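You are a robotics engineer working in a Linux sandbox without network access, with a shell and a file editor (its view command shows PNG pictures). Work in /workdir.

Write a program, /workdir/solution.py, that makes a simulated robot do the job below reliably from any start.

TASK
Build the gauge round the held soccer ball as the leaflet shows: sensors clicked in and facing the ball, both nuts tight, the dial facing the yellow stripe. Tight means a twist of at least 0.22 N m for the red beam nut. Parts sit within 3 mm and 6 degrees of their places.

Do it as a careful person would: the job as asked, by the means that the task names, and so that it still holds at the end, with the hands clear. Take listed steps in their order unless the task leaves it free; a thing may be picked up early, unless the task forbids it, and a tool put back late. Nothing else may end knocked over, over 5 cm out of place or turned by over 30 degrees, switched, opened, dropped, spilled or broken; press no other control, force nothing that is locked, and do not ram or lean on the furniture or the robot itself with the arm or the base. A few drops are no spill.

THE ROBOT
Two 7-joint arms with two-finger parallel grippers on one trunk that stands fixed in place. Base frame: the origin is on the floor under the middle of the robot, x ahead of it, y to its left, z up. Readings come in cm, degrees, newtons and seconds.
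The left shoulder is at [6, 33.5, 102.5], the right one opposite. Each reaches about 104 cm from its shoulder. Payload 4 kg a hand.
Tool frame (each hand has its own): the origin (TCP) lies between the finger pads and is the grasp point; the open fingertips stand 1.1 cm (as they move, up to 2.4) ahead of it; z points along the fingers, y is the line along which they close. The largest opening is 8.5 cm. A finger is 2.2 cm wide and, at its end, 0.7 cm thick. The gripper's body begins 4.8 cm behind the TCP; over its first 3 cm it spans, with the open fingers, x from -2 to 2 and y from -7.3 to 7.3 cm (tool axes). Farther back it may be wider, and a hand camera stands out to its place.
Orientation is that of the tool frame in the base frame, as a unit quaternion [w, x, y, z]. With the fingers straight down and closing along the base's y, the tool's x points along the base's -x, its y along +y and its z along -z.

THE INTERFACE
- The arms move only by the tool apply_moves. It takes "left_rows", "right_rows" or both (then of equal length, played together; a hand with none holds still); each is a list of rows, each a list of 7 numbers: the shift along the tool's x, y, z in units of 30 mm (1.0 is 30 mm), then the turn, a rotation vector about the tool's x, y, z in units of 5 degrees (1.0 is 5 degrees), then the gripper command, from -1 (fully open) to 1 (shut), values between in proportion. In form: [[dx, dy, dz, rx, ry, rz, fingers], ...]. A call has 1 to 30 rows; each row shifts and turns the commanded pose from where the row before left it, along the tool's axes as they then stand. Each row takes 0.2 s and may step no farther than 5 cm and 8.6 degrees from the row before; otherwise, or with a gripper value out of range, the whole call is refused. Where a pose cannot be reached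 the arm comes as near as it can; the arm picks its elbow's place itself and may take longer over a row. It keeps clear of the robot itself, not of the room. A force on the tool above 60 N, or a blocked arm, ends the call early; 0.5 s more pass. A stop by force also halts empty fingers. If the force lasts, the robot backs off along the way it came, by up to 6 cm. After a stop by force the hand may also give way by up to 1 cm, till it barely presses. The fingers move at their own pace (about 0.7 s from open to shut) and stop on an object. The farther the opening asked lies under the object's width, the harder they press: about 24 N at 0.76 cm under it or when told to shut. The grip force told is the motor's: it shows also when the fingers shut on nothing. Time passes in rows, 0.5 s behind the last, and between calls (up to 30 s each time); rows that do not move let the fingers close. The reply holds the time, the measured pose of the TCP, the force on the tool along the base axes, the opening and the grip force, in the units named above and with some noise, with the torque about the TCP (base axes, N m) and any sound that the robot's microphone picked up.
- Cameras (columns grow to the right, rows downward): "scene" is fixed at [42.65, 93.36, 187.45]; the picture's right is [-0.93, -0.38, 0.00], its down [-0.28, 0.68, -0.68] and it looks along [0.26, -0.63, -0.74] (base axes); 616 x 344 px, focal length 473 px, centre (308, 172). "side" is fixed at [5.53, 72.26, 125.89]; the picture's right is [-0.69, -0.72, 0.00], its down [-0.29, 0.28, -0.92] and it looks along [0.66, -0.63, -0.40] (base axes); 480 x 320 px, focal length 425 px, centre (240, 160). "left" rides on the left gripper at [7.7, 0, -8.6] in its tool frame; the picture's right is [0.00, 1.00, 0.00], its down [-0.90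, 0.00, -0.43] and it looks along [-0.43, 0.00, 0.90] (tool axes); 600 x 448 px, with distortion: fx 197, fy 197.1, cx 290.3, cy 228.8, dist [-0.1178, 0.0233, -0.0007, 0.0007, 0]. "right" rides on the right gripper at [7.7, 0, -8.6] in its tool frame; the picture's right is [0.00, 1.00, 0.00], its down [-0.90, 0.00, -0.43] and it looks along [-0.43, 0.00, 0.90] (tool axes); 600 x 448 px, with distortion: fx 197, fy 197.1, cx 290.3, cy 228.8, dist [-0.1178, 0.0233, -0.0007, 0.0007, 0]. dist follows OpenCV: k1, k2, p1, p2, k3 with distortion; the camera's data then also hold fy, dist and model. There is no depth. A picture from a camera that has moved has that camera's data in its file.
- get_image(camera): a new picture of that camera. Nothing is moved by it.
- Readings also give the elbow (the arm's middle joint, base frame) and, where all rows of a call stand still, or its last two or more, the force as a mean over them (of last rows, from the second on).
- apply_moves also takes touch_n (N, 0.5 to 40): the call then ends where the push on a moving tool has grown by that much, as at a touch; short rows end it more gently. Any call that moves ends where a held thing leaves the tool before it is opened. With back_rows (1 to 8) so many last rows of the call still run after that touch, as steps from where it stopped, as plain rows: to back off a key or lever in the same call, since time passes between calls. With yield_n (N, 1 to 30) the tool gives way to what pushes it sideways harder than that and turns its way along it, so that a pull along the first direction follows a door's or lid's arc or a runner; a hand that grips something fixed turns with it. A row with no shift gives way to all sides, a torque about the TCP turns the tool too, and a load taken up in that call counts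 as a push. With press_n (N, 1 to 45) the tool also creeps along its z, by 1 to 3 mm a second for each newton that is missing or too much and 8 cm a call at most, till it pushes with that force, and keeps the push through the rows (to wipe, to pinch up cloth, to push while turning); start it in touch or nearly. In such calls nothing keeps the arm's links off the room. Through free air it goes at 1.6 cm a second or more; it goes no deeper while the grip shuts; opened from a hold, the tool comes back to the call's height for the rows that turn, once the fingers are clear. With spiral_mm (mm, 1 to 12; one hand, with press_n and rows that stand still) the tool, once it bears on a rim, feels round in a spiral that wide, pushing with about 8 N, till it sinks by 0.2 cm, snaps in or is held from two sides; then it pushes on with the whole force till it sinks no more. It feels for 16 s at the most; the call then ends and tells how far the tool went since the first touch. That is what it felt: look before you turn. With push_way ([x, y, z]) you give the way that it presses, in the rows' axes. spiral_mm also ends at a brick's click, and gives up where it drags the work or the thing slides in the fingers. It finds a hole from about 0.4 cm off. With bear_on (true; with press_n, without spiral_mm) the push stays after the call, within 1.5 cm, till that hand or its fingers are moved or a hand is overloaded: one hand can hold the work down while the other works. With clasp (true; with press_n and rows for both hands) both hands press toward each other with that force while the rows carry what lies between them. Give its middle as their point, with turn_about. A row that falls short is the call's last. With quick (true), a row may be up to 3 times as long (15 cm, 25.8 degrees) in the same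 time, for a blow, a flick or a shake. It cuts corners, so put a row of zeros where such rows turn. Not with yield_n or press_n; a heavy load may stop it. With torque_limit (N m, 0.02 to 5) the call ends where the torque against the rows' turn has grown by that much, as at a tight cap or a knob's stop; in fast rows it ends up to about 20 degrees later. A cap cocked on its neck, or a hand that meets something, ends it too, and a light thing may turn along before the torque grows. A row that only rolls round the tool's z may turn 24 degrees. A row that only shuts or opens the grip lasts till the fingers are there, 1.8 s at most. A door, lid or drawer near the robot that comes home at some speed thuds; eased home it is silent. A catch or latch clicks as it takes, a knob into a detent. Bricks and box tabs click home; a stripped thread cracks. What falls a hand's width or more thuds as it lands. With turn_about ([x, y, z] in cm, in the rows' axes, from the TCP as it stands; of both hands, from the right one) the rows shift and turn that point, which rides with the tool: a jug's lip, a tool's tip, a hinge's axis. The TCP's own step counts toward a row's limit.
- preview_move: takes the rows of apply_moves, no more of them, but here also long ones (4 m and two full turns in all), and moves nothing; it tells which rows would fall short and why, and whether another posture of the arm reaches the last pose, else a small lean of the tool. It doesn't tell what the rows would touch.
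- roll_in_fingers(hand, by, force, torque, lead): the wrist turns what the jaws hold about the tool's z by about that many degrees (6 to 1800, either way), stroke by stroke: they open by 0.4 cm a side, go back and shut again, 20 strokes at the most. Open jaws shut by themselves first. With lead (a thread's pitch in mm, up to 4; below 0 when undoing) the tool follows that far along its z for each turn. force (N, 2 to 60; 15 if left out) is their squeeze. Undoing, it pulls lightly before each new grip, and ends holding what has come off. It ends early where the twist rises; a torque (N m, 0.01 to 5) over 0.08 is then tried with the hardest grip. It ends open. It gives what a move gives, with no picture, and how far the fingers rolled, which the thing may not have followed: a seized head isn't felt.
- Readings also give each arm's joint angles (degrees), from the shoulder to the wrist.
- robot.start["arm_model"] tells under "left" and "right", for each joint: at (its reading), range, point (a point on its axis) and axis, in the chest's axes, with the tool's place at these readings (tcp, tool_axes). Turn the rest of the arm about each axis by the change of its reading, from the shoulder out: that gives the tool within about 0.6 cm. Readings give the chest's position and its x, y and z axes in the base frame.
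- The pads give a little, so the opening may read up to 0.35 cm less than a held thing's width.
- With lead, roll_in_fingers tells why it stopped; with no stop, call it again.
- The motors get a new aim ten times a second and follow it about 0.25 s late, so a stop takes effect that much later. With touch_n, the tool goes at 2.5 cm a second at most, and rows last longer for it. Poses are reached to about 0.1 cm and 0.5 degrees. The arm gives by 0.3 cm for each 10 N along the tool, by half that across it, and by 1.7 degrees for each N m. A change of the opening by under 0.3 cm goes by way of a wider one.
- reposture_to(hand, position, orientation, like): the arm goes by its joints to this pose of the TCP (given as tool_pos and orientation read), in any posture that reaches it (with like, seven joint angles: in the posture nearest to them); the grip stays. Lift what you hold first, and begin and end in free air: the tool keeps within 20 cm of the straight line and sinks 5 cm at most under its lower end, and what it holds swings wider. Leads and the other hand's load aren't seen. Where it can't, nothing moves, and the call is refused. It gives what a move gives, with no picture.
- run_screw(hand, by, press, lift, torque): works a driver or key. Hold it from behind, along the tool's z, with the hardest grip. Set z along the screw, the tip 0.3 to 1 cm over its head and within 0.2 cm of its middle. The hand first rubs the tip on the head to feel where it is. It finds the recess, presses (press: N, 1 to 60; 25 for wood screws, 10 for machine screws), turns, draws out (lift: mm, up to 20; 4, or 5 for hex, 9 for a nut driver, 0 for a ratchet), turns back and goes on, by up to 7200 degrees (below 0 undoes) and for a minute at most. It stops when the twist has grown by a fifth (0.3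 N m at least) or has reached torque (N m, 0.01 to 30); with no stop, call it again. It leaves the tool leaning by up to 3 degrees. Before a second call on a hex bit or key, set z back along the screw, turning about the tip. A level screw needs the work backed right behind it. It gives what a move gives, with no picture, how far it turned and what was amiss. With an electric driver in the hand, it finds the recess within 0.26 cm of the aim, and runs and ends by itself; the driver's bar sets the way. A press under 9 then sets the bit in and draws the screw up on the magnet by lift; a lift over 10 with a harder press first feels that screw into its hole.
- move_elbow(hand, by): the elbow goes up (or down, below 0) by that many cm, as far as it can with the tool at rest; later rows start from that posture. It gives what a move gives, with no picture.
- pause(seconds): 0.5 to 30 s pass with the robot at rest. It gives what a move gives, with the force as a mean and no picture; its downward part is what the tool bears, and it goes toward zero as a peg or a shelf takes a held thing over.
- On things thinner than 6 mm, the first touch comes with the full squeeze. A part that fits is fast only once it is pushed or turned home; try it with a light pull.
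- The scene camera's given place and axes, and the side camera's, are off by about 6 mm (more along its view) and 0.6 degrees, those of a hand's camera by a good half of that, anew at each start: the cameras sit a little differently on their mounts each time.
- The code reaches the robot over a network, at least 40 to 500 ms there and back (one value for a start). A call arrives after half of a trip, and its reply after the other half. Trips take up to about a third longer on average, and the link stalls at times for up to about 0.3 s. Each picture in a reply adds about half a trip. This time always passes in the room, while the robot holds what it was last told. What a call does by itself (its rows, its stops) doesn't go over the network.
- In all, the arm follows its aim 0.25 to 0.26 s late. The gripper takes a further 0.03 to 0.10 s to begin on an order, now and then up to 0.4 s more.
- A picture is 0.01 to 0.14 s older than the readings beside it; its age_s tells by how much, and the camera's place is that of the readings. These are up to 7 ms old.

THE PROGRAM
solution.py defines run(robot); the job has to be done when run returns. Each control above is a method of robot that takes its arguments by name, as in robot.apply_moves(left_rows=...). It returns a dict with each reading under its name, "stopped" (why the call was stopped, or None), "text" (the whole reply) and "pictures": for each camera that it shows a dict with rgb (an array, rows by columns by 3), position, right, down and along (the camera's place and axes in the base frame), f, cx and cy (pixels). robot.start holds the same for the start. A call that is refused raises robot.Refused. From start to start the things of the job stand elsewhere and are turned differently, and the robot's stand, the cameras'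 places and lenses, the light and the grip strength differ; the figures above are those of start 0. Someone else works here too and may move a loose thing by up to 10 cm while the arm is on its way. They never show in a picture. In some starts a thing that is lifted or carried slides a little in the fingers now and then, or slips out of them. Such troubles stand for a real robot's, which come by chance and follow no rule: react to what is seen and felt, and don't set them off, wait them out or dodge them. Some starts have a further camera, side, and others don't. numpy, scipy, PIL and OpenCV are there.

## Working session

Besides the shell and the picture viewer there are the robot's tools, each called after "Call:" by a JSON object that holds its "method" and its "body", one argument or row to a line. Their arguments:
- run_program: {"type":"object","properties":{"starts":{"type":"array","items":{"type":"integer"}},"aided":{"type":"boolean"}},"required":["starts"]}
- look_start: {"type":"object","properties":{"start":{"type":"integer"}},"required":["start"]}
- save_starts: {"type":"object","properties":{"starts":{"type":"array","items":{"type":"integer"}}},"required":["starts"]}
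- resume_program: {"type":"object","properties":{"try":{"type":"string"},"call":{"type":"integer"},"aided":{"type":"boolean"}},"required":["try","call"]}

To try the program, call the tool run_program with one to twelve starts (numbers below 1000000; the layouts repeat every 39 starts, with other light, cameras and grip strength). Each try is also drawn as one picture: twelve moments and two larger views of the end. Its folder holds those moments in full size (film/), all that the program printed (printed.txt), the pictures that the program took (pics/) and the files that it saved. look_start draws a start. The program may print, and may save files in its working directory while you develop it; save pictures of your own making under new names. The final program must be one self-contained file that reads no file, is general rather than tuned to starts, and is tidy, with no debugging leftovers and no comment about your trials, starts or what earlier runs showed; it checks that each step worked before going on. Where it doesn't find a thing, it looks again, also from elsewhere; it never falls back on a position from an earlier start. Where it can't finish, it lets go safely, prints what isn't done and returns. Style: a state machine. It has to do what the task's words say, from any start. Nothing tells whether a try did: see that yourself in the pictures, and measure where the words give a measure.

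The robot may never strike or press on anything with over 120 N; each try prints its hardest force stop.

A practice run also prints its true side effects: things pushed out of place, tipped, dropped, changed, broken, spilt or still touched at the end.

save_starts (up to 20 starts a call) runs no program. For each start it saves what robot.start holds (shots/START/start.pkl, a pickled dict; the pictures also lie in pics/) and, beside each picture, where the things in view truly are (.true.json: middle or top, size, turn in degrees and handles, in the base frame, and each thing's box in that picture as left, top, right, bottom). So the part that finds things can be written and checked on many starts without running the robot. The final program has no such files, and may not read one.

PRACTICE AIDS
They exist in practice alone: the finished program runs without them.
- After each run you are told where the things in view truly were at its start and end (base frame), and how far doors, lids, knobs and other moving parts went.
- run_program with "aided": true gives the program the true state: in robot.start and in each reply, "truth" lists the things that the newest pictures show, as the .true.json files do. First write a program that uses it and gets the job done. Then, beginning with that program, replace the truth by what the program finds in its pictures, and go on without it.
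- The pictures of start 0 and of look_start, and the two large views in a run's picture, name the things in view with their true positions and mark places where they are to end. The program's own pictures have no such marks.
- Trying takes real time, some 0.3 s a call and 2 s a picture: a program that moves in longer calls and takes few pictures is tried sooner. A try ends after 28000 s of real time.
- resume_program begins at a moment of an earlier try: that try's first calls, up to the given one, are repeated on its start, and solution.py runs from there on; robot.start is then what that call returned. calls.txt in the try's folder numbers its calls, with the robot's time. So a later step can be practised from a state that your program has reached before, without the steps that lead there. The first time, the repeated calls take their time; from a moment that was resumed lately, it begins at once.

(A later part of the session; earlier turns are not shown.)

```bash
cd /workdir && ls runs/027_start109/pics | tail -30; cat src/b_parts.py; cat src/f_finding.py
```

```text
394_right.json
394_right.png
398_right.json
398_right.png
499_right.json
499_right.png
510_left.json
510_left.png
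512_left.json
512_left.png
515_left.json
515_left.png
624_left.json
624_left.png
630_right.json
630_right.png
632_right.json
632_right.png
638_right.json
638_right.png
648_right.json
648_right.png
657_right.json
657_right.png
659_right.json
659_right.png
664_right.json
664_right.png
671_right.json
671_right.png


# --------------------------------------------------------------------------- the gripper

WIDEST = 8.54
PAD_LENGTH = 3.75


def fingertip(opening):
    """How far the fingertips stand ahead of the TCP."""
    return -3.3 + math.sqrt(5.75 ** 2 - (opening / 2 - 0.57) ** 2)


def finger_joints(opening):
    """In the tool's y-z plane: the pad's hinge, the knuckle and the end of the driving link."""
    hinge = np.array([opening / 2 + 0.75, fingertip(opening) - 4.45])
    swing = math.radians(40) - math.asin((opening / 2 - 0.57) / 5.75)
    crank = np.array([3.06 + 3.4 * math.cos(swing - 0.2), -8.35 + 3.4 * math.sin(swing - 0.2)])
    return hinge, hinge + [1.8, -0.65], crank


def gripper_boxes(opening):
    """What of its own gripper a hand camera can have in its way, in tool axes."""
    half, tip = opening / 2, fingertip(opening)
    hinge, knuckle, crank = finger_joints(opening)
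    finger = [box(-1.1, 1.1, half, half + 0.7, tip - PAD_LENGTH, tip),
              box(-0.7, 0.7, half + 0.7, half + 1.4, tip - PAD_LENGTH, tip - 0.7),
              box(-1.45, 1.45, half + 0.1, half + 3.1, tip - 5.4, tip - 3.8),
              bar((1.32, -7.75), hinge, 1.4, 3.9), bar(crank, knuckle, 1.4, 3.5)]
    return finger + placed(turn(z=180), finger) + [box(-1.9, 1.9, -3.2, 3.2, -10, -5.1)]


@functools.lru_cache(64)
def gripper_balls(opening):
    """The gripper, its camera and the wrist as balls (x, y, z, radius) in tool axes."""
    half, tip = opening / 2, fingertip(opening)
    hinge, knuckle, crank = finger_joints(opening)
    balls = [(x, half + 0.35, tip - s, 0.35) for x in (-0.8, 0, 0.8) for s in (0.3, 1.2, 2.2, 3.3)]
    balls += [(x, half + 0.9, tip - s, 0.45) for x in (-0.25, 0.25) for s in (1.1, 2.0, 3.0)]
    balls += [(x, *at, 0.62) for x in (-0.85, 0, 0.85) for at in (hinge, (hinge + knuckle) / 2, knuckle)]
    for share in (0.25, 0.5, 0.75, 1.0):
        balls += [(x, *(knuckle + (crank - knuckle) * share), 0.7) for x in (-1.2, 0, 1.2)]
    for share in (0.25, 0.5, 0.75):
        balls += [(x, *(hinge + (np.array([1.32, -7.75]) - hinge) * share), 0.65) for x in (-1.35, 1.35)]
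    balls += [(x, -y, z, r) for x, y, z, r in balls]
    balls += [(0, y, z, 2.0) for y, z in ((-1.2, -7.0), (1.2, -7.0), (-2.4, -8.8), (2.4, -8.8))]
    balls += [(x, y, -11.6, 1.8) for x, y in circle(2.3, sides=8)]
    balls += [(0, 0, -z, 4.4) for z in (14.5, 17, 19.5, 22)] + [(0, 0, -z, 5.4) for z in (25, 28)]
    balls += [(-4.7, y, z, 1.8) for y in (-0.8, 0.8) for z in (-9.3, -11.4)]
    balls += [(8.2, 0, -10.1, 2.4), (6.2, 0, -11.2, 1.2), (4.6, 0, -12.0, 1.2)]
    balls += [(x, y, -15.5, 2.1) for x in (5.0, 7.2) for y in (-4.3, -2.1, 0, 2.1, 4.3)]
    return np.array(balls)


def pad_edges():
    """The edges of the wide-open pads that a hand camera sees, in tool axes."""
    shape, side, rubber, back = Shape(0.25), 0.965, 0.29, 0.825
    for sign in (1, -1):
        for ends in ([(-0.65, 0, 0), (0.65, 0, 0)], [(-side, 0, -0.4), (-side, 0, -3)], [(side, 0.1, 0), (side, 0.75, 0)],
                     [(side, back, -0.2), (side, back, -3.2)], [(side, rubber, -0.3), (side, rubber, -3.2)]):
            shape.edge(*(np.array(ends) + [0, 4.215, 0.86]) * [1, sign, 1], UP, UP, Shape.OUTLINE, np.eye(4))
    return shape


# --------------------------------------------------------------------------- the gauge's parts
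# Each part's own z points up when it is built in; its origin is where it bears on its seat.

POST_REACH = 17.5       # from the ball's middle to either post
PLATE_THICKNESS = 1.2
SOCKET_HEIGHT = 5.0
POST_LENGTH = 27.8
STUD_LENGTH = 2.8
SPACER_HEIGHT = 6.0
CARRIER_HEIGHT = 2.6
SENSOR_REACH = 4.3      # from a post's axis to its sensor's peg
SENSOR_HEIGHT = 3.2
PEG_LENGTH = 1.0
BEAM_THICKNESS = 1.6
NUT_HEIGHT = 1.8
COLLAR_HEIGHT = 0.4     # under the nut's head
COLLAR_RADIUS = 0.9
FLANGE_HEIGHT = 1.0
BUSH_SHANK = 1.4
DIAL_STEM = 3.6         # how much of the dial's stem is in the block
DIAL_MIDDLE = 4.3       # from there up to the middle of the face
BALL_RADIUS = 11.0
BALL_HEIGHT = 14.9      # its middle over the plate
BLOCK_HEIGHT = 4.2      # the wooden block that the sensors and the dial come in
DIAL_HOLE = 6.1         # from the block's middle


def base_shape():
    """Origin on the plate's top under the ball, y along it, the stripe on the side of -x."""
    shape = Shape(0.5).prism(rectangle(-6, 6, -22, 22), -PLATE_THICKNESS, 0)
    shape.outline(rectangle(-5.8, -5.2, -20, 20), 0)
    shape.drop((shape.points[:, 0] < -5.7) & (shape.points[:, 2] == 0))
    shape.spacing = 0.25
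    for y in (-POST_REACH, POST_REACH):
        shape.prism(square(2.27, 0, y), 0, SOCKET_HEIGHT)
    return shape.bulk(circle(4.5), 0, 3).bulk(circle(10), 3, 8)


def block_shape():
    return Shape().bulk(rectangle(-9.5, 9.5, -3, 3), -BLOCK_HEIGHT, 0)


def post_shape():
    shape = Shape(0.4).prism(square(1.45), 0, POST_LENGTH)
    shape.tell([(0, 0, z) for z in (0.6, 1.4, POST_LENGTH - 0.8, POST_LENGTH + 1.5, POST_LENGTH + 2.2)],
               [(0, 0, -1.6), (0, 0, -2.2)] + [(x, y, POST_LENGTH + 2) for x, y in square(1.1)])
    shape.spacing = 0.2
    return shape.prism(circle(0.4, sides=12), POST_LENGTH, POST_LENGTH + STUD_LENGTH)


def spacer_shape():
    shape = Shape().prism(square(1.97), 0, SPACER_HEIGHT)
    return shape.outline(square(1.56), SPACER_HEIGHT).outline(square(1.56), 0, -1)


def carrier_shape():
    shape = Shape().prism(square(2.18), 0, CARRIER_HEIGHT).prism(rectangle(2.1, 5.78, -1.4, 1.4), 0, CARRIER_HEIGHT)
    shape.outline(square(1.56), CARRIER_HEIGHT).outline(square(1.56), 0, -1)
    return shape.outline(rectangle(SENSOR_REACH - 0.65, SENSOR_REACH + 0.65, -0.45, 0.45), CARRIER_HEIGHT)


def sensor_shape():
    """The window and the arrow's point are on the side of +x."""
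    shape = Shape(0.15).prism(rectangle(-1.13, 1.15, -0.83, 0.83), 0, SENSOR_HEIGHT)
    shape.outline(np.array([[-0.42, -0.63], [1.15, 0], [-0.42, 0.63]]), SENSOR_HEIGHT + 0.05)
    return shape.bulk(rectangle(-0.6, 0.6, -0.4, 0.4), -PEG_LENGTH, 0)


def beam_shape():
    shape = Shape(0.4).prism(rectangle(-19.48, 19.48, -1.47, 1.47), 0, BEAM_THICKNESS)
    for x, radius in ((-POST_REACH, 0.58), (0, 0.88), (POST_REACH, 0.58)):
        shape.outline(circle(radius, x, sides=16), BEAM_THICKNESS)
    return shape.tell([(x, y, 0.8) for x in (-18.8, 18.8) for y in (-0.9, 0.9)],
                      [(x, y, 0.8) for x in (-20.8, 20.8) for y in (-0.9, 0.9)])


def nut_shape():
    shape = Shape().prism(circle(1.67), COLLAR_HEIGHT, NUT_HEIGHT).prism(circle(COLLAR_RADIUS, sides=16), 0, COLLAR_HEIGHT)
    return shape.outline(circle(0.43, sides=12), NUT_HEIGHT).outline(circle(0.43, sides=12), 0, -1)


def bush_shape():
    shape = Shape().prism(circle(1.27), 0, FLANGE_HEIGHT).prism(circle(0.75), -BUSH_SHANK, 0)
    return shape.outline(circle(0.47, sides=12), FLANGE_HEIGHT)


def dial_shape():
    """The face is on the side of -x."""
    case = shift(z=DIAL_MIDDLE) @ turn(y=-90)
    shape = Shape().prism(circle(2.75, sides=48), -0.98, 0.98, case)
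    shape.kinds[np.isclose(shape.points[:, 0], -0.98)] = Shape.ROUND      # the front rim shows only from the side
    shape.outline(circle(2.53, sides=48), 1.03, frame=case)
    shape.bulk(circle(0.6), 0, 1.5).bulk(circle(0.4), -DIAL_STEM, 0)
    knob = circle(0.32, sides=12)
    return shape.bulk(knob, DIAL_MIDDLE + 2.8, DIAL_MIDDLE + 3.85).outline(knob, DIAL_MIDDLE + 3.85)


PADS, BASE, BLOCK = pad_edges(), base_shape(), block_shape()


# --------------------------------------------------------------------------- finding things

CELL = 0.5
CHART = np.stack(np.meshgrid(np.arange(BENCH_FRONT, BENCH_BACK + 10, CELL), np.arange(BENCH_RIGHT, BENCH_LEFT, CELL),
                             indexing="ij"), -1)


def on_bench(points, margin=0.0):
    x, y = points[..., 0], points[..., 1]
    return (x > BENCH_FRONT + margin) & (x < BENCH_BACK + 10) & (y > BENCH_RIGHT + margin) & (y < BENCH_LEFT - margin)


def wood_tint(views):
    """The bench's colour in one camera: the warmer half of what lies where the bench is."""
    samples = []
    for view in views:
        rows, columns = (index[::40] for index in np.nonzero(view.open_pixels()))
        samples.append(view.tints()[rows, columns][on_bench(view.on_level(np.c_[columns, rows], BENCH_TOP), 2)])
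    samples = np.concatenate(samples)
    warmth = samples[:, 1] + samples[:, 2]
    return np.median(samples[warmth > np.median(warmth)], 0)


def tint_at(views, colour, points):
    """The mean likeness to a colour of what the views show at some points."""
    values = [read_pixels(view.likeness(colour), view.project(points)[0][None])[0, view.in_plain_sight(points)]
              for view in views]
    return np.concatenate(values + [[0.0]]).mean()


def find_stripe(views):
    """The base's rough pose from its yellow stripe, or None."""
    top = BENCH_TOP + PLATE_THICKNESS
    points = np.concatenate([view.on_level(np.argwhere(view.likeness("yellow") * view.open_pixels() > 0.5)[:, ::-1], top)
                             for view in views if (view.likeness("yellow") > 0.5).any()] + [np.zeros((0, 3))])
    points = np.unique(np.round(points[on_bench(points), :2] * 4), axis=0) / 4
    if len(points) < 60:
        return None
    pairs = points[DICE.integers(len(points), size=(300, 2))]
    across = unit(pairs[:, 0] - pairs[:, 1])[:, ::-1] * [1, -1]
    near = np.abs(((points - pairs[:, :1]) * across[:, None]).sum(2)) < 0.7
    points = points[near[(near.sum(1) * across.any(1)).argmax()]]
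    way = np.linalg.svd(points - points.mean(0), full_matrices=False)[2][0]
    places = np.sort((points - points.mean(0)) @ way)
    start = places[(np.searchsorted(places, places + 40.5) - np.arange(len(places))).argmax()]
    end = places[places < start + 40.5][-1]
    if end - start < 37:
        return None
    middle = shift(*(points.mean(0) + way * (start + end) / 2), top) @ turn(z=math.degrees(math.atan2(way[1], way[0])))
    plate = np.array([[-3.5, y, 0] for y in (-21, -14, -12, 12, 14, 21)])
    return max((middle @ turn(z=side) @ shift(5.5) for side in (90, -90)),
               key=lambda pose: tint_at(views, "grey", carry(pose, plate)))


def calibrate(views, base):
    """The base's exact pose, or None. Each lens learns how it really sits on its gripper.

    The base's edges give a first fit; the cameras' own open fingers then sharpen it.
    """
    place, ball = Freedom(np.zeros(6), np.zeros(3)).mover(base), carry(base, BALL_HEIGHT * UP)
    lenses = list(dict.fromkeys(view.lens for view in views))
    spread = np.array([1, 1, 0.05, 0.02, 0.02, 2] + [0.4, 0.4, 0.4, 0.5, 0.5, 0.5] * len(lenses))
    plates, pads = [], []
    for i, lens in enumerate(lenses, 1):
        def mount(values, i=i, given=lens.given):
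            return given @ nudge(values[6 * i:6 * i + 6])
        plates.append([Sighting(view, BASE, place, ball=ball, mount=mount) for view in views if view.lens is lens])
        pads.append([PadSighting(view, mount) for view in views if view.lens is lens])
    values = np.zeros(len(spread))
    for _ in range(6):
        values = Fit(sum(plates, []), spread, values, (8, 7, 6, 5, 4, 3, 2, 2)).values
        values = Fit(sum(plates + pads, []), spread, values, (6, 5, 4, 3, 2, 2, 1.5)).values
        supports = [np.concatenate([sighting.hits(values) for sighting in group]).mean() for group in plates + pads]
        LOG("calib", values, np.array(supports), six(place(values)))  # dev
        if min(supports[:len(lenses)]) > 0.65 and min(supports[len(lenses):]) > 0.8:
            for lens, group in zip(lenses, pads):
                lens.mount = group[0].mount(values)
            Lens.gripper_mask.cache_clear()
            return place(values)
        values = values + DICE.normal(0, spread / 5)
    return None


def resemblance(view, shown, kind, poses, reach):
    """For each pose, summed over its edges in sight: how well they show, and their number.

    An edge counts for its contrast, a silhouette also for the part's colour ending there.
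    reach is in pixels to either side.
    """
    shape, some, eye = kind.shape, kind.coarse, view.camera[:3, 3]
    eyes = np.einsum("nij,ni->nj", poses[:, :3, :3], eye - poses[:, :3, 3])
    toward = unit(eyes[:, None] - shape.points[some])
    a, b = (toward * shape.normals_a[some]).sum(2), (toward * shape.normals_b[some]).sum(2)
    pose, edge = np.nonzero((a * b < 0) | ((np.minimum(a, b) > 0.2) & (shape.kinds[some] == Shape.OUTLINE)))
    silhouette, sample = (a * b < 0)[pose, edge], some[edge]
    out = np.cross(shape.tangents[sample], toward[pose, edge])
    out *= np.sign((out * (shape.normals_a + shape.normals_b)[sample]).sum(1) + 1e-9)[:, None]
    to_camera = (inverse(view.camera) @ poses)[pose]
    points = np.einsum("nij,nj->ni", to_camera[:, :3, :3], shape.points[sample]) + to_camera[:, :3, 3]
    pixels, inside = view.lens.project(points)
    step = reach * unit(view.lens.project(points + 0.05 * np.einsum("nij,nj->ni", to_camera[:, :3, :3], out))[0] - pixels)

    def read(image, side):
        columns, rows = np.clip(np.round(pixels + side * step), 0, view.lens.size - 1).astype(int).T
        return image[rows, columns]

    likeness = view.likeness(kind.colour)
    weight = inside * read(shown, 1) * read(shown, -1)
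    contrast = ramp(np.linalg.norm(read(view.smooth, 1) - read(view.smooth, -1), axis=1), 8, 40)
    colour = read(likeness, -1) - 0.7 * read(likeness, 1)
    merit = np.where(silhouette, 0.3 * contrast + 0.7 * colour, contrast * 0.8)
    sums, counts = np.bincount(pose, weight * merit, len(poses)), np.bincount(pose, weight, len(poses))
    pixels, inside = view.project(carry(poses, shape.telltales[:, :3]))
    columns, rows = np.moveaxis(np.clip(np.round(pixels), 0, view.lens.size - 1).astype(int), -1, 0)
    weight = 3 * inside * shown[rows, columns]
    return sums + (weight * (0.3 + (likeness[rows, columns] - 0.5) * shape.telltales[:, 3])).sum(1), counts + weight.sum(1)


def jostle(poses, pivot, frame, spread):
    """Each pose moved by chance along the frame's axes and turned about its pivot."""
    steps = DICE.normal(size=(len(poses), 6)) * spread
    turns = Rotation.from_rotvec(steps[:, 3:] @ frame[:3, :3].T, degrees=True).as_matrix()
    pivots, moved = carry(poses, pivot[None])[:, 0], poses.copy()
    moved[:, :3, :3] = turns @ poses[:, :3, :3]
    moved[:, :3, 3] = pivots + steps[:, :3] @ frame[:3, :3].T - moved[:, :3, :3] @ pivot
    return moved


class Freedom:
    """How far a part's pose may be off, along and about a frame's axes, round a pivot in the part."""

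    def __init__(self, spread, pivot, frame=np.eye(4)):
        self.spread, self.pivot, self.frame = np.array(spread, float), np.asarray(pivot, float), frame

    def mover(self, pose):
        at = self.frame.copy()
        at[:3, 3] = carry(pose, self.pivot)
        rest = inverse(at) @ pose
        return lambda values: at @ nudge(values[:6]) @ rest

    def spreads_between(self, pose, other):
        """How far apart two poses are, counted in spreads, by the widest gap."""
        at = moved_to(self.frame, carry(pose, self.pivot))
        step = inverse(at) @ other @ inverse(pose) @ at
        return (np.abs(np.r_[step[:3, 3], rotation_vector(step)]) / (self.spread + [0.1, 0.1, 0.1, 1, 1, 1])).max()


def lying(kind, pose=None):
    """The freedom of a part that rests on something level. An upright round part keeps its turn."""
    keeps_turn = pose is not None and len(kind.alike) > 4 and abs(pose[2, 2]) > 0.95
    return Freedom([0.7, 0.7, 0.02, 0.1, 0.1, 0.01 if keeps_turn else min(20, 90 / kind.size)], kind.middle)


def propped(kind, pose, scale=1.0):
    """The freedom of a part that may also lean, or lie higher or lower."""
    lean_by = min(8, 40 / kind.size)
    return Freedom(np.array([0.4, 0.4, 0.4, lean_by, lean_by, lying(kind, pose).spread[5] / 2]) * scale, kind.middle)


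def seated(kind):
    """The freedom of a part that its seat guides."""
    lean_by = min(2, 25 / kind.size)
    return Freedom([0.2, 0.2, 0.4, lean_by, lean_by, min(lying(kind, AS_BUILT).spread[5], 2)], kind.middle)


def gripped(kind, tool, held, scale=1.0):
    """The freedom of a part that may have slid between the pads. The dial may also roll on them."""
    aside, roll = (0.1, 2) if kind is DIAL else (0.03, 0.3)
    return Freedom([0.3 * scale, aside, 0.3 * scale, roll, 3 * scale, roll], inverse(held)[:3, 3], tool)


class Match:
    """A part's pose that fits some views, and how sure it is."""

    def __init__(self, pose, fit, score):
        self.pose, self.score = pose, score
        self.support, self.count, self.samples = fit.support, fit.count, fit.samples
        self.merit = (self.support + score) / 2

    @property
    def sure(self):
        return self.count >= 25 and self.support > 0.4 and self.merit > 0.5

    @property
    def likely(self):
        """Enough for a part that is where it was thought to be."""
        return self.sure or (self.count >= 12 and self.support > 0.65)

    @property
    def refuted(self):
        return self.samples >= 40 and self.merit < 0.28


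class Search:
    """Looks for one kind of part in some views; boxes and the ball are known things in them."""

    def __init__(self, views, kind, boxes, ball):
        self.views, self.kind, self.ball = views, kind, ball
        self.blockers = Solids(boxes) if boxes else None
        self.shown = [view.open_pixels() for view in views]

    def scores(self, poses, reach):
        totals, spots = np.zeros((2, len(poses))), carry(poses, self.kind.spots)
        for view, shown in zip(self.views, self.shown):
            pixels, inside = view.project(spots)
            columns, rows = np.moveaxis(np.clip(pixels, 0, view.lens.size - 1).astype(int), -1, 0)
            seen = (inside * shown[rows, columns]).any(1)
            if seen.any():
                totals[:, seen] += resemblance(view, shown, self.kind, poses[seen], reach)
        return totals[0] / (totals[1] + 8)

    def chart(self, height):
        """The bench from above: how well the views agree on the part's colour at a height."""
        points = np.c_[CHART.reshape(-1, 2), np.full(CHART.size // 2, height)]
        sums, counts = np.zeros((2, len(points)))
        for view, shown in zip(self.views, self.shown):
            pixels, inside = view.project(points)
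            columns, rows = np.round(pixels[inside]).astype(int).T
            sums[inside] += shown[rows, columns] * view.likeness(self.kind.colour)[rows, columns]
            counts[inside] += shown[rows, columns]
        return (sums / (counts + 0.1)).reshape(CHART.shape[:2]).astype(np.float32)

    def proposals(self, rest):
        """Poses of one rest whose footprint covers the colour on the chart, with none round it."""
        kind, poses, merits = self.kind, [], []
        chart, half = self.chart(carry(rest, kind.middle)[2]), int((kind.size / 2 + 3) / CELL)
        for spin in spins(2 if kind.long else 15):
            inside = np.zeros((2 * half + 1,) * 2, np.float32)
            for (x, y, _), radius in zip(carry(spin @ rest, kind.balls[:, :3]) / CELL + half, kind.balls[:, 3] / CELL):
                cv2.circle(inside, (round(y), round(x)), round(radius - 0.3), 1, -1)
            ring = cv2.dilate(inside, np.ones((11, 11))) - cv2.dilate(inside, np.ones((7, 7)))
            cover = cv2.filter2D(chart, -1, inside / inside.sum() - 0.7 * ring / ring.sum(), borderType=cv2.BORDER_CONSTANT)
            rows, columns = np.nonzero((cover > 0.15) & (cover >= cv2.dilate(cover, np.ones((5, 5)))))
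            poses += [shift(*place) @ spin @ rest for place in CHART[rows, columns]]
            merits += list(cover[rows, columns])
        return [poses[i] for i in np.argsort(merits)[::-1][:300]]

    def breed(self, poses, freedom, families=6):
        """Improves the best few unlike poses by trial, from coarse to fine."""
        scores, heads = self.scores(poses, 4), []
        middles = carry(poses, self.kind.middle[None])[:, 0]
        while len(heads) < families and scores.max(initial=0) > 0.15:
            best = scores.argmax()
            heads.append(poses[best])
            turned = np.abs(poses[:, :3, :3] - poses[best, :3, :3]).max((1, 2)) > 0.5
            away = np.abs((middles - middles[best]) @ poses[best, :3, :3])
            scores[(away < np.maximum(self.kind.extent / 2, 1.5)).all(1) & (~turned | self.kind.long)] = 0
        heads = np.reshape(heads, (-1, 4, 4))
        for scale, reach in ((1, 4), (0.7, 3), (0.4, 3), (0.25, 2), (0.12, 1.5)):
            if len(heads):
                young = jostle(np.repeat(heads, 60, 0), freedom.pivot, freedom.frame, freedom.spread * scale)
                young[::60] = heads
                heads = young[self.scores(young, reach).reshape(-1, 60).argmax(1) + 60 * np.arange(len(heads))]
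        return heads

    def fit(self, pose, freedom, reaches=(3, 2, 2)):
        place = freedom.mover(pose)
        fit = Fit([Sighting(view, self.kind.shape, place, self.blockers, self.ball) for view in self.views],
                  freedom.spread, reaches=reaches)
        pose = place(fit.values)
        return Match(pose, fit, self.scores(pose[None], 2)[0])

    def near(self, pose, freedom):
        """The part where it is thought to be, or as far from there as its freedom lets it be."""
        def worth(match):
            return match.merit - 0.025 * min(freedom.spreads_between(pose, match.pose), 3) ** 2

        match = self.fit(pose, freedom, (4, 3, 2, 2))
        if match.count < 25 or match.support < 0.85:
            tries = jostle(np.tile(pose, (500, 1, 1)), freedom.pivot, freedom.frame, freedom.spread)
            bred = self.breed(tries, Freedom(freedom.spread / 2, freedom.pivot, freedom.frame), 2)
            others = [self.fit(other, freedom) for other in (*bred, *tries[np.argsort(-self.scores(tries, 3))[:4]])]
            match = max([match] + [other for other in others if other.support > match.support - 0.08
                                   and worth(other) > worth(match) + 0.03], key=worth)
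        if self.facing(match.pose) < -1:
            match = self.fit(self.kind.turned_round(match.pose), freedom)
        return self.fit(self.rolled(match.pose, 30), freedom) if self.kind is DIAL else match

    def leave_out(self, boxes):
        """Keeps the search off the pixels that show the ball, the leaflet or some known things."""
        self.shown = [view.open_pixels([*boxes, LEAFLET, NEXT_TABLE], self.ball) for view in self.views]

    def anywhere(self, rests):
        """The best match among the part's poses at rest, wherever on the bench it is."""
        freedom = lying(self.kind)
        poses = np.reshape([pose for rest in rests for pose in self.proposals(rest)], (-1, 4, 4))
        heads = self.breed(poses, freedom, 4 + 2 * len(rests))
        heads = heads[on_bench(carry(heads, self.kind.middle[None])[:, 0], 1.5)]
        scores = self.scores(heads, 2)
        rivals = [heads[i] for i in np.argsort(-scores)[:3 + len(rests) // 3] if scores[i] > scores.max() - 0.2]
        matches = [self.fit(pose, freedom) for rival in rivals for pose in self.variants(rival)]
        return max(matches, key=lambda match: match.merit + 0.04 * match.pose[2, 2], default=None)

    def variants(self, pose):
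        """Settles what a fit leaves open: which way a part faces, and where a long part's ends may be."""
        pose = self.fit(pose, lying(self.kind)).pose
        if self.kind is DIAL and lean(pose) > 45:
            pose = self.rolled(pose, 180)
        if self.kind is CARRIER:        # its square sleeve fits four ways
            poses = pose @ spins(90)
            pose = poses[self.scores(poses, 2).argmax()]
        if self.kind is DIAL or abs(self.facing(pose)) > 1:
            return [pose if self.facing(pose) >= 0 else self.kind.turned_round(pose)]
        middle, way = shift(*carry(pose, self.kind.middle)), pose[:3, self.kind.extent.argmax()]
        poses = np.array([shift(*way * slide) @ middle @ spin @ inverse(middle) @ pose for spin in spins(180)
                          for slide in (np.arange(-8, 8, 0.2) if self.kind.long else [0])])
        pose = poses[self.scores(poses, 2).argmax()]
        return [shift(*way * slide) @ pose for slide in ((-0.6, 0, 0.6) if self.kind.long else [0])]

    def rolled(self, dial, most):
        """The dial turned in its round case, by most or less, so that its pale knob and stem lie where they show."""
        poses = np.array([dial @ shift(z=DIAL_MIDDLE) @ turn(x=roll) @ shift(z=-DIAL_MIDDLE) for roll in np.arange(-most, most, 0.5)])
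        heights, across = (-3, -2, -1, 0.5, DIAL_MIDDLE + 3.5, DIAL_MIDDLE + 3.85), (-0.75, -0.25, 0, 0.25, 0.75)
        points = carry(poses, np.array([[0, y, z] for z in heights for y in across])).reshape(-1, 3)
        case, scores = Solids(placed(dial, DIAL.shape.boxes[:1])), np.zeros(len(poses))
        for view in self.views:
            seen = view.in_plain_sight(points, self.blockers, self.ball) & ~case.hide(points, view.camera[:3, 3], 0.0)
            pale = read_pixels(view.likeness("pale"), view.project(points)[0][None]).reshape(len(poses), -1, len(across))
            scores += (pale @ [-0.5, 1 / 3, 1 / 3, 1 / 3, -0.5] * seen.reshape(pale.shape).all(2)).sum(1)
        return poses[np.convolve(scores, np.hanning(11), "same").argmax()] if scores.max() > 0.6 else dial

    def facing(self, pose):
        """Over 1 where a part plainly faces the way that its pose has it, under -1 where it faces back."""
        shows = {DIAL: self.face_shows, SENSOR: self.arrow_shows, NUT: self.collar_shows}.get(self.kind)
        return sum(shows(view, pose) for view in self.views) if shows else 0.0

    def collar_shows(self, view, nut):
        """Compares the side of the nut that is in view with its plain top or its collar, which has a shadow round it."""
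        eye = carry(inverse(nut), view.camera[:3, 3])
        rings = carry(nut, np.array([[*point, NUT_HEIGHT * (eye[2] > 0)] for wider in (-0.12, 0.12, 0.23, 0.47)
                                     for point in circle(COLLAR_RADIUS + wider, sides=24)]))
        seen = view.in_plain_sight(rings, self.blockers, self.ball).reshape(4, -1).all(0)
        if seen.sum() < 8 or np.linalg.norm(eye) > 25 or abs(unit(eye)[2]) < 0.8:
            return 0.0
        light = np.log(read_pixels(view.smooth, view.project(rings)[0][None])[0].sum(1) + 10).reshape(4, -1)[:, seen]
        step = np.median(light[0] - light[1]) - np.median(light[2] - light[3])
        return np.sign(eye[2]) * (0.05 - step) / 0.03

    def face_shows(self, view, dial):
        """Compares the side of the dial that is in view with its white face or its dark back."""
        slant = unit(carry(inverse(dial), view.camera[:3, 3]) - DIAL_MIDDLE * UP)[0]
        points = carry(dial, np.array([[np.sign(slant), y, DIAL_MIDDLE + z] for y, z in circle(1.4, sides=12)]))
        white = read_pixels(view.likeness("pale"), view.project(points)[0][None])[0] - 0.4
        return -slant * ramp(abs(slant), 0.1, 0.3) * white[view.in_plain_sight(points, self.blockers, self.ball)].sum()

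    def arrow_shows(self, view, sensor):
        """Compares the top of the sensor with its white arrow, pointing either way."""
        x, y = (grid.ravel() for grid in np.meshgrid(np.linspace(-1, 1, 21), np.linspace(-0.7, 0.7, 15)))
        points = carry(sensor, np.c_[x, y, np.full(len(x), SENSOR_HEIGHT + 0.05)])
        seen = view.in_plain_sight(points, self.blockers, self.ball)
        if seen.mean() < 0.6 or unit(view.camera[:3, 3] - points[0]) @ sensor[:3, 2] < 0.25:
            return 0.0
        light = read_pixels(view.smooth[..., 1], view.project(points[seen])[0][None])[0]
        slides = np.array(list(itertools.product(np.arange(-0.4, 0.41, 0.1), np.arange(-0.3, 0.31, 0.1))))
        fits = []
        for sign in (1, -1):
            ahead, aside = sign * x[seen] - slides[:, :1], np.abs(y[seen] - slides[:, 1:])
            arrow = ramp(np.minimum(ahead + 0.42, 0.37 * (1.15 - ahead) - 0.93 * aside), -0.12, 0.12)
            fits.append((unit(arrow - arrow.mean(1, keepdims=True)) @ unit(light - light.mean())).max())
        return 20 * (fits[0] - fits[1]) * ramp(max(fits), 0.6, 0.8)
```

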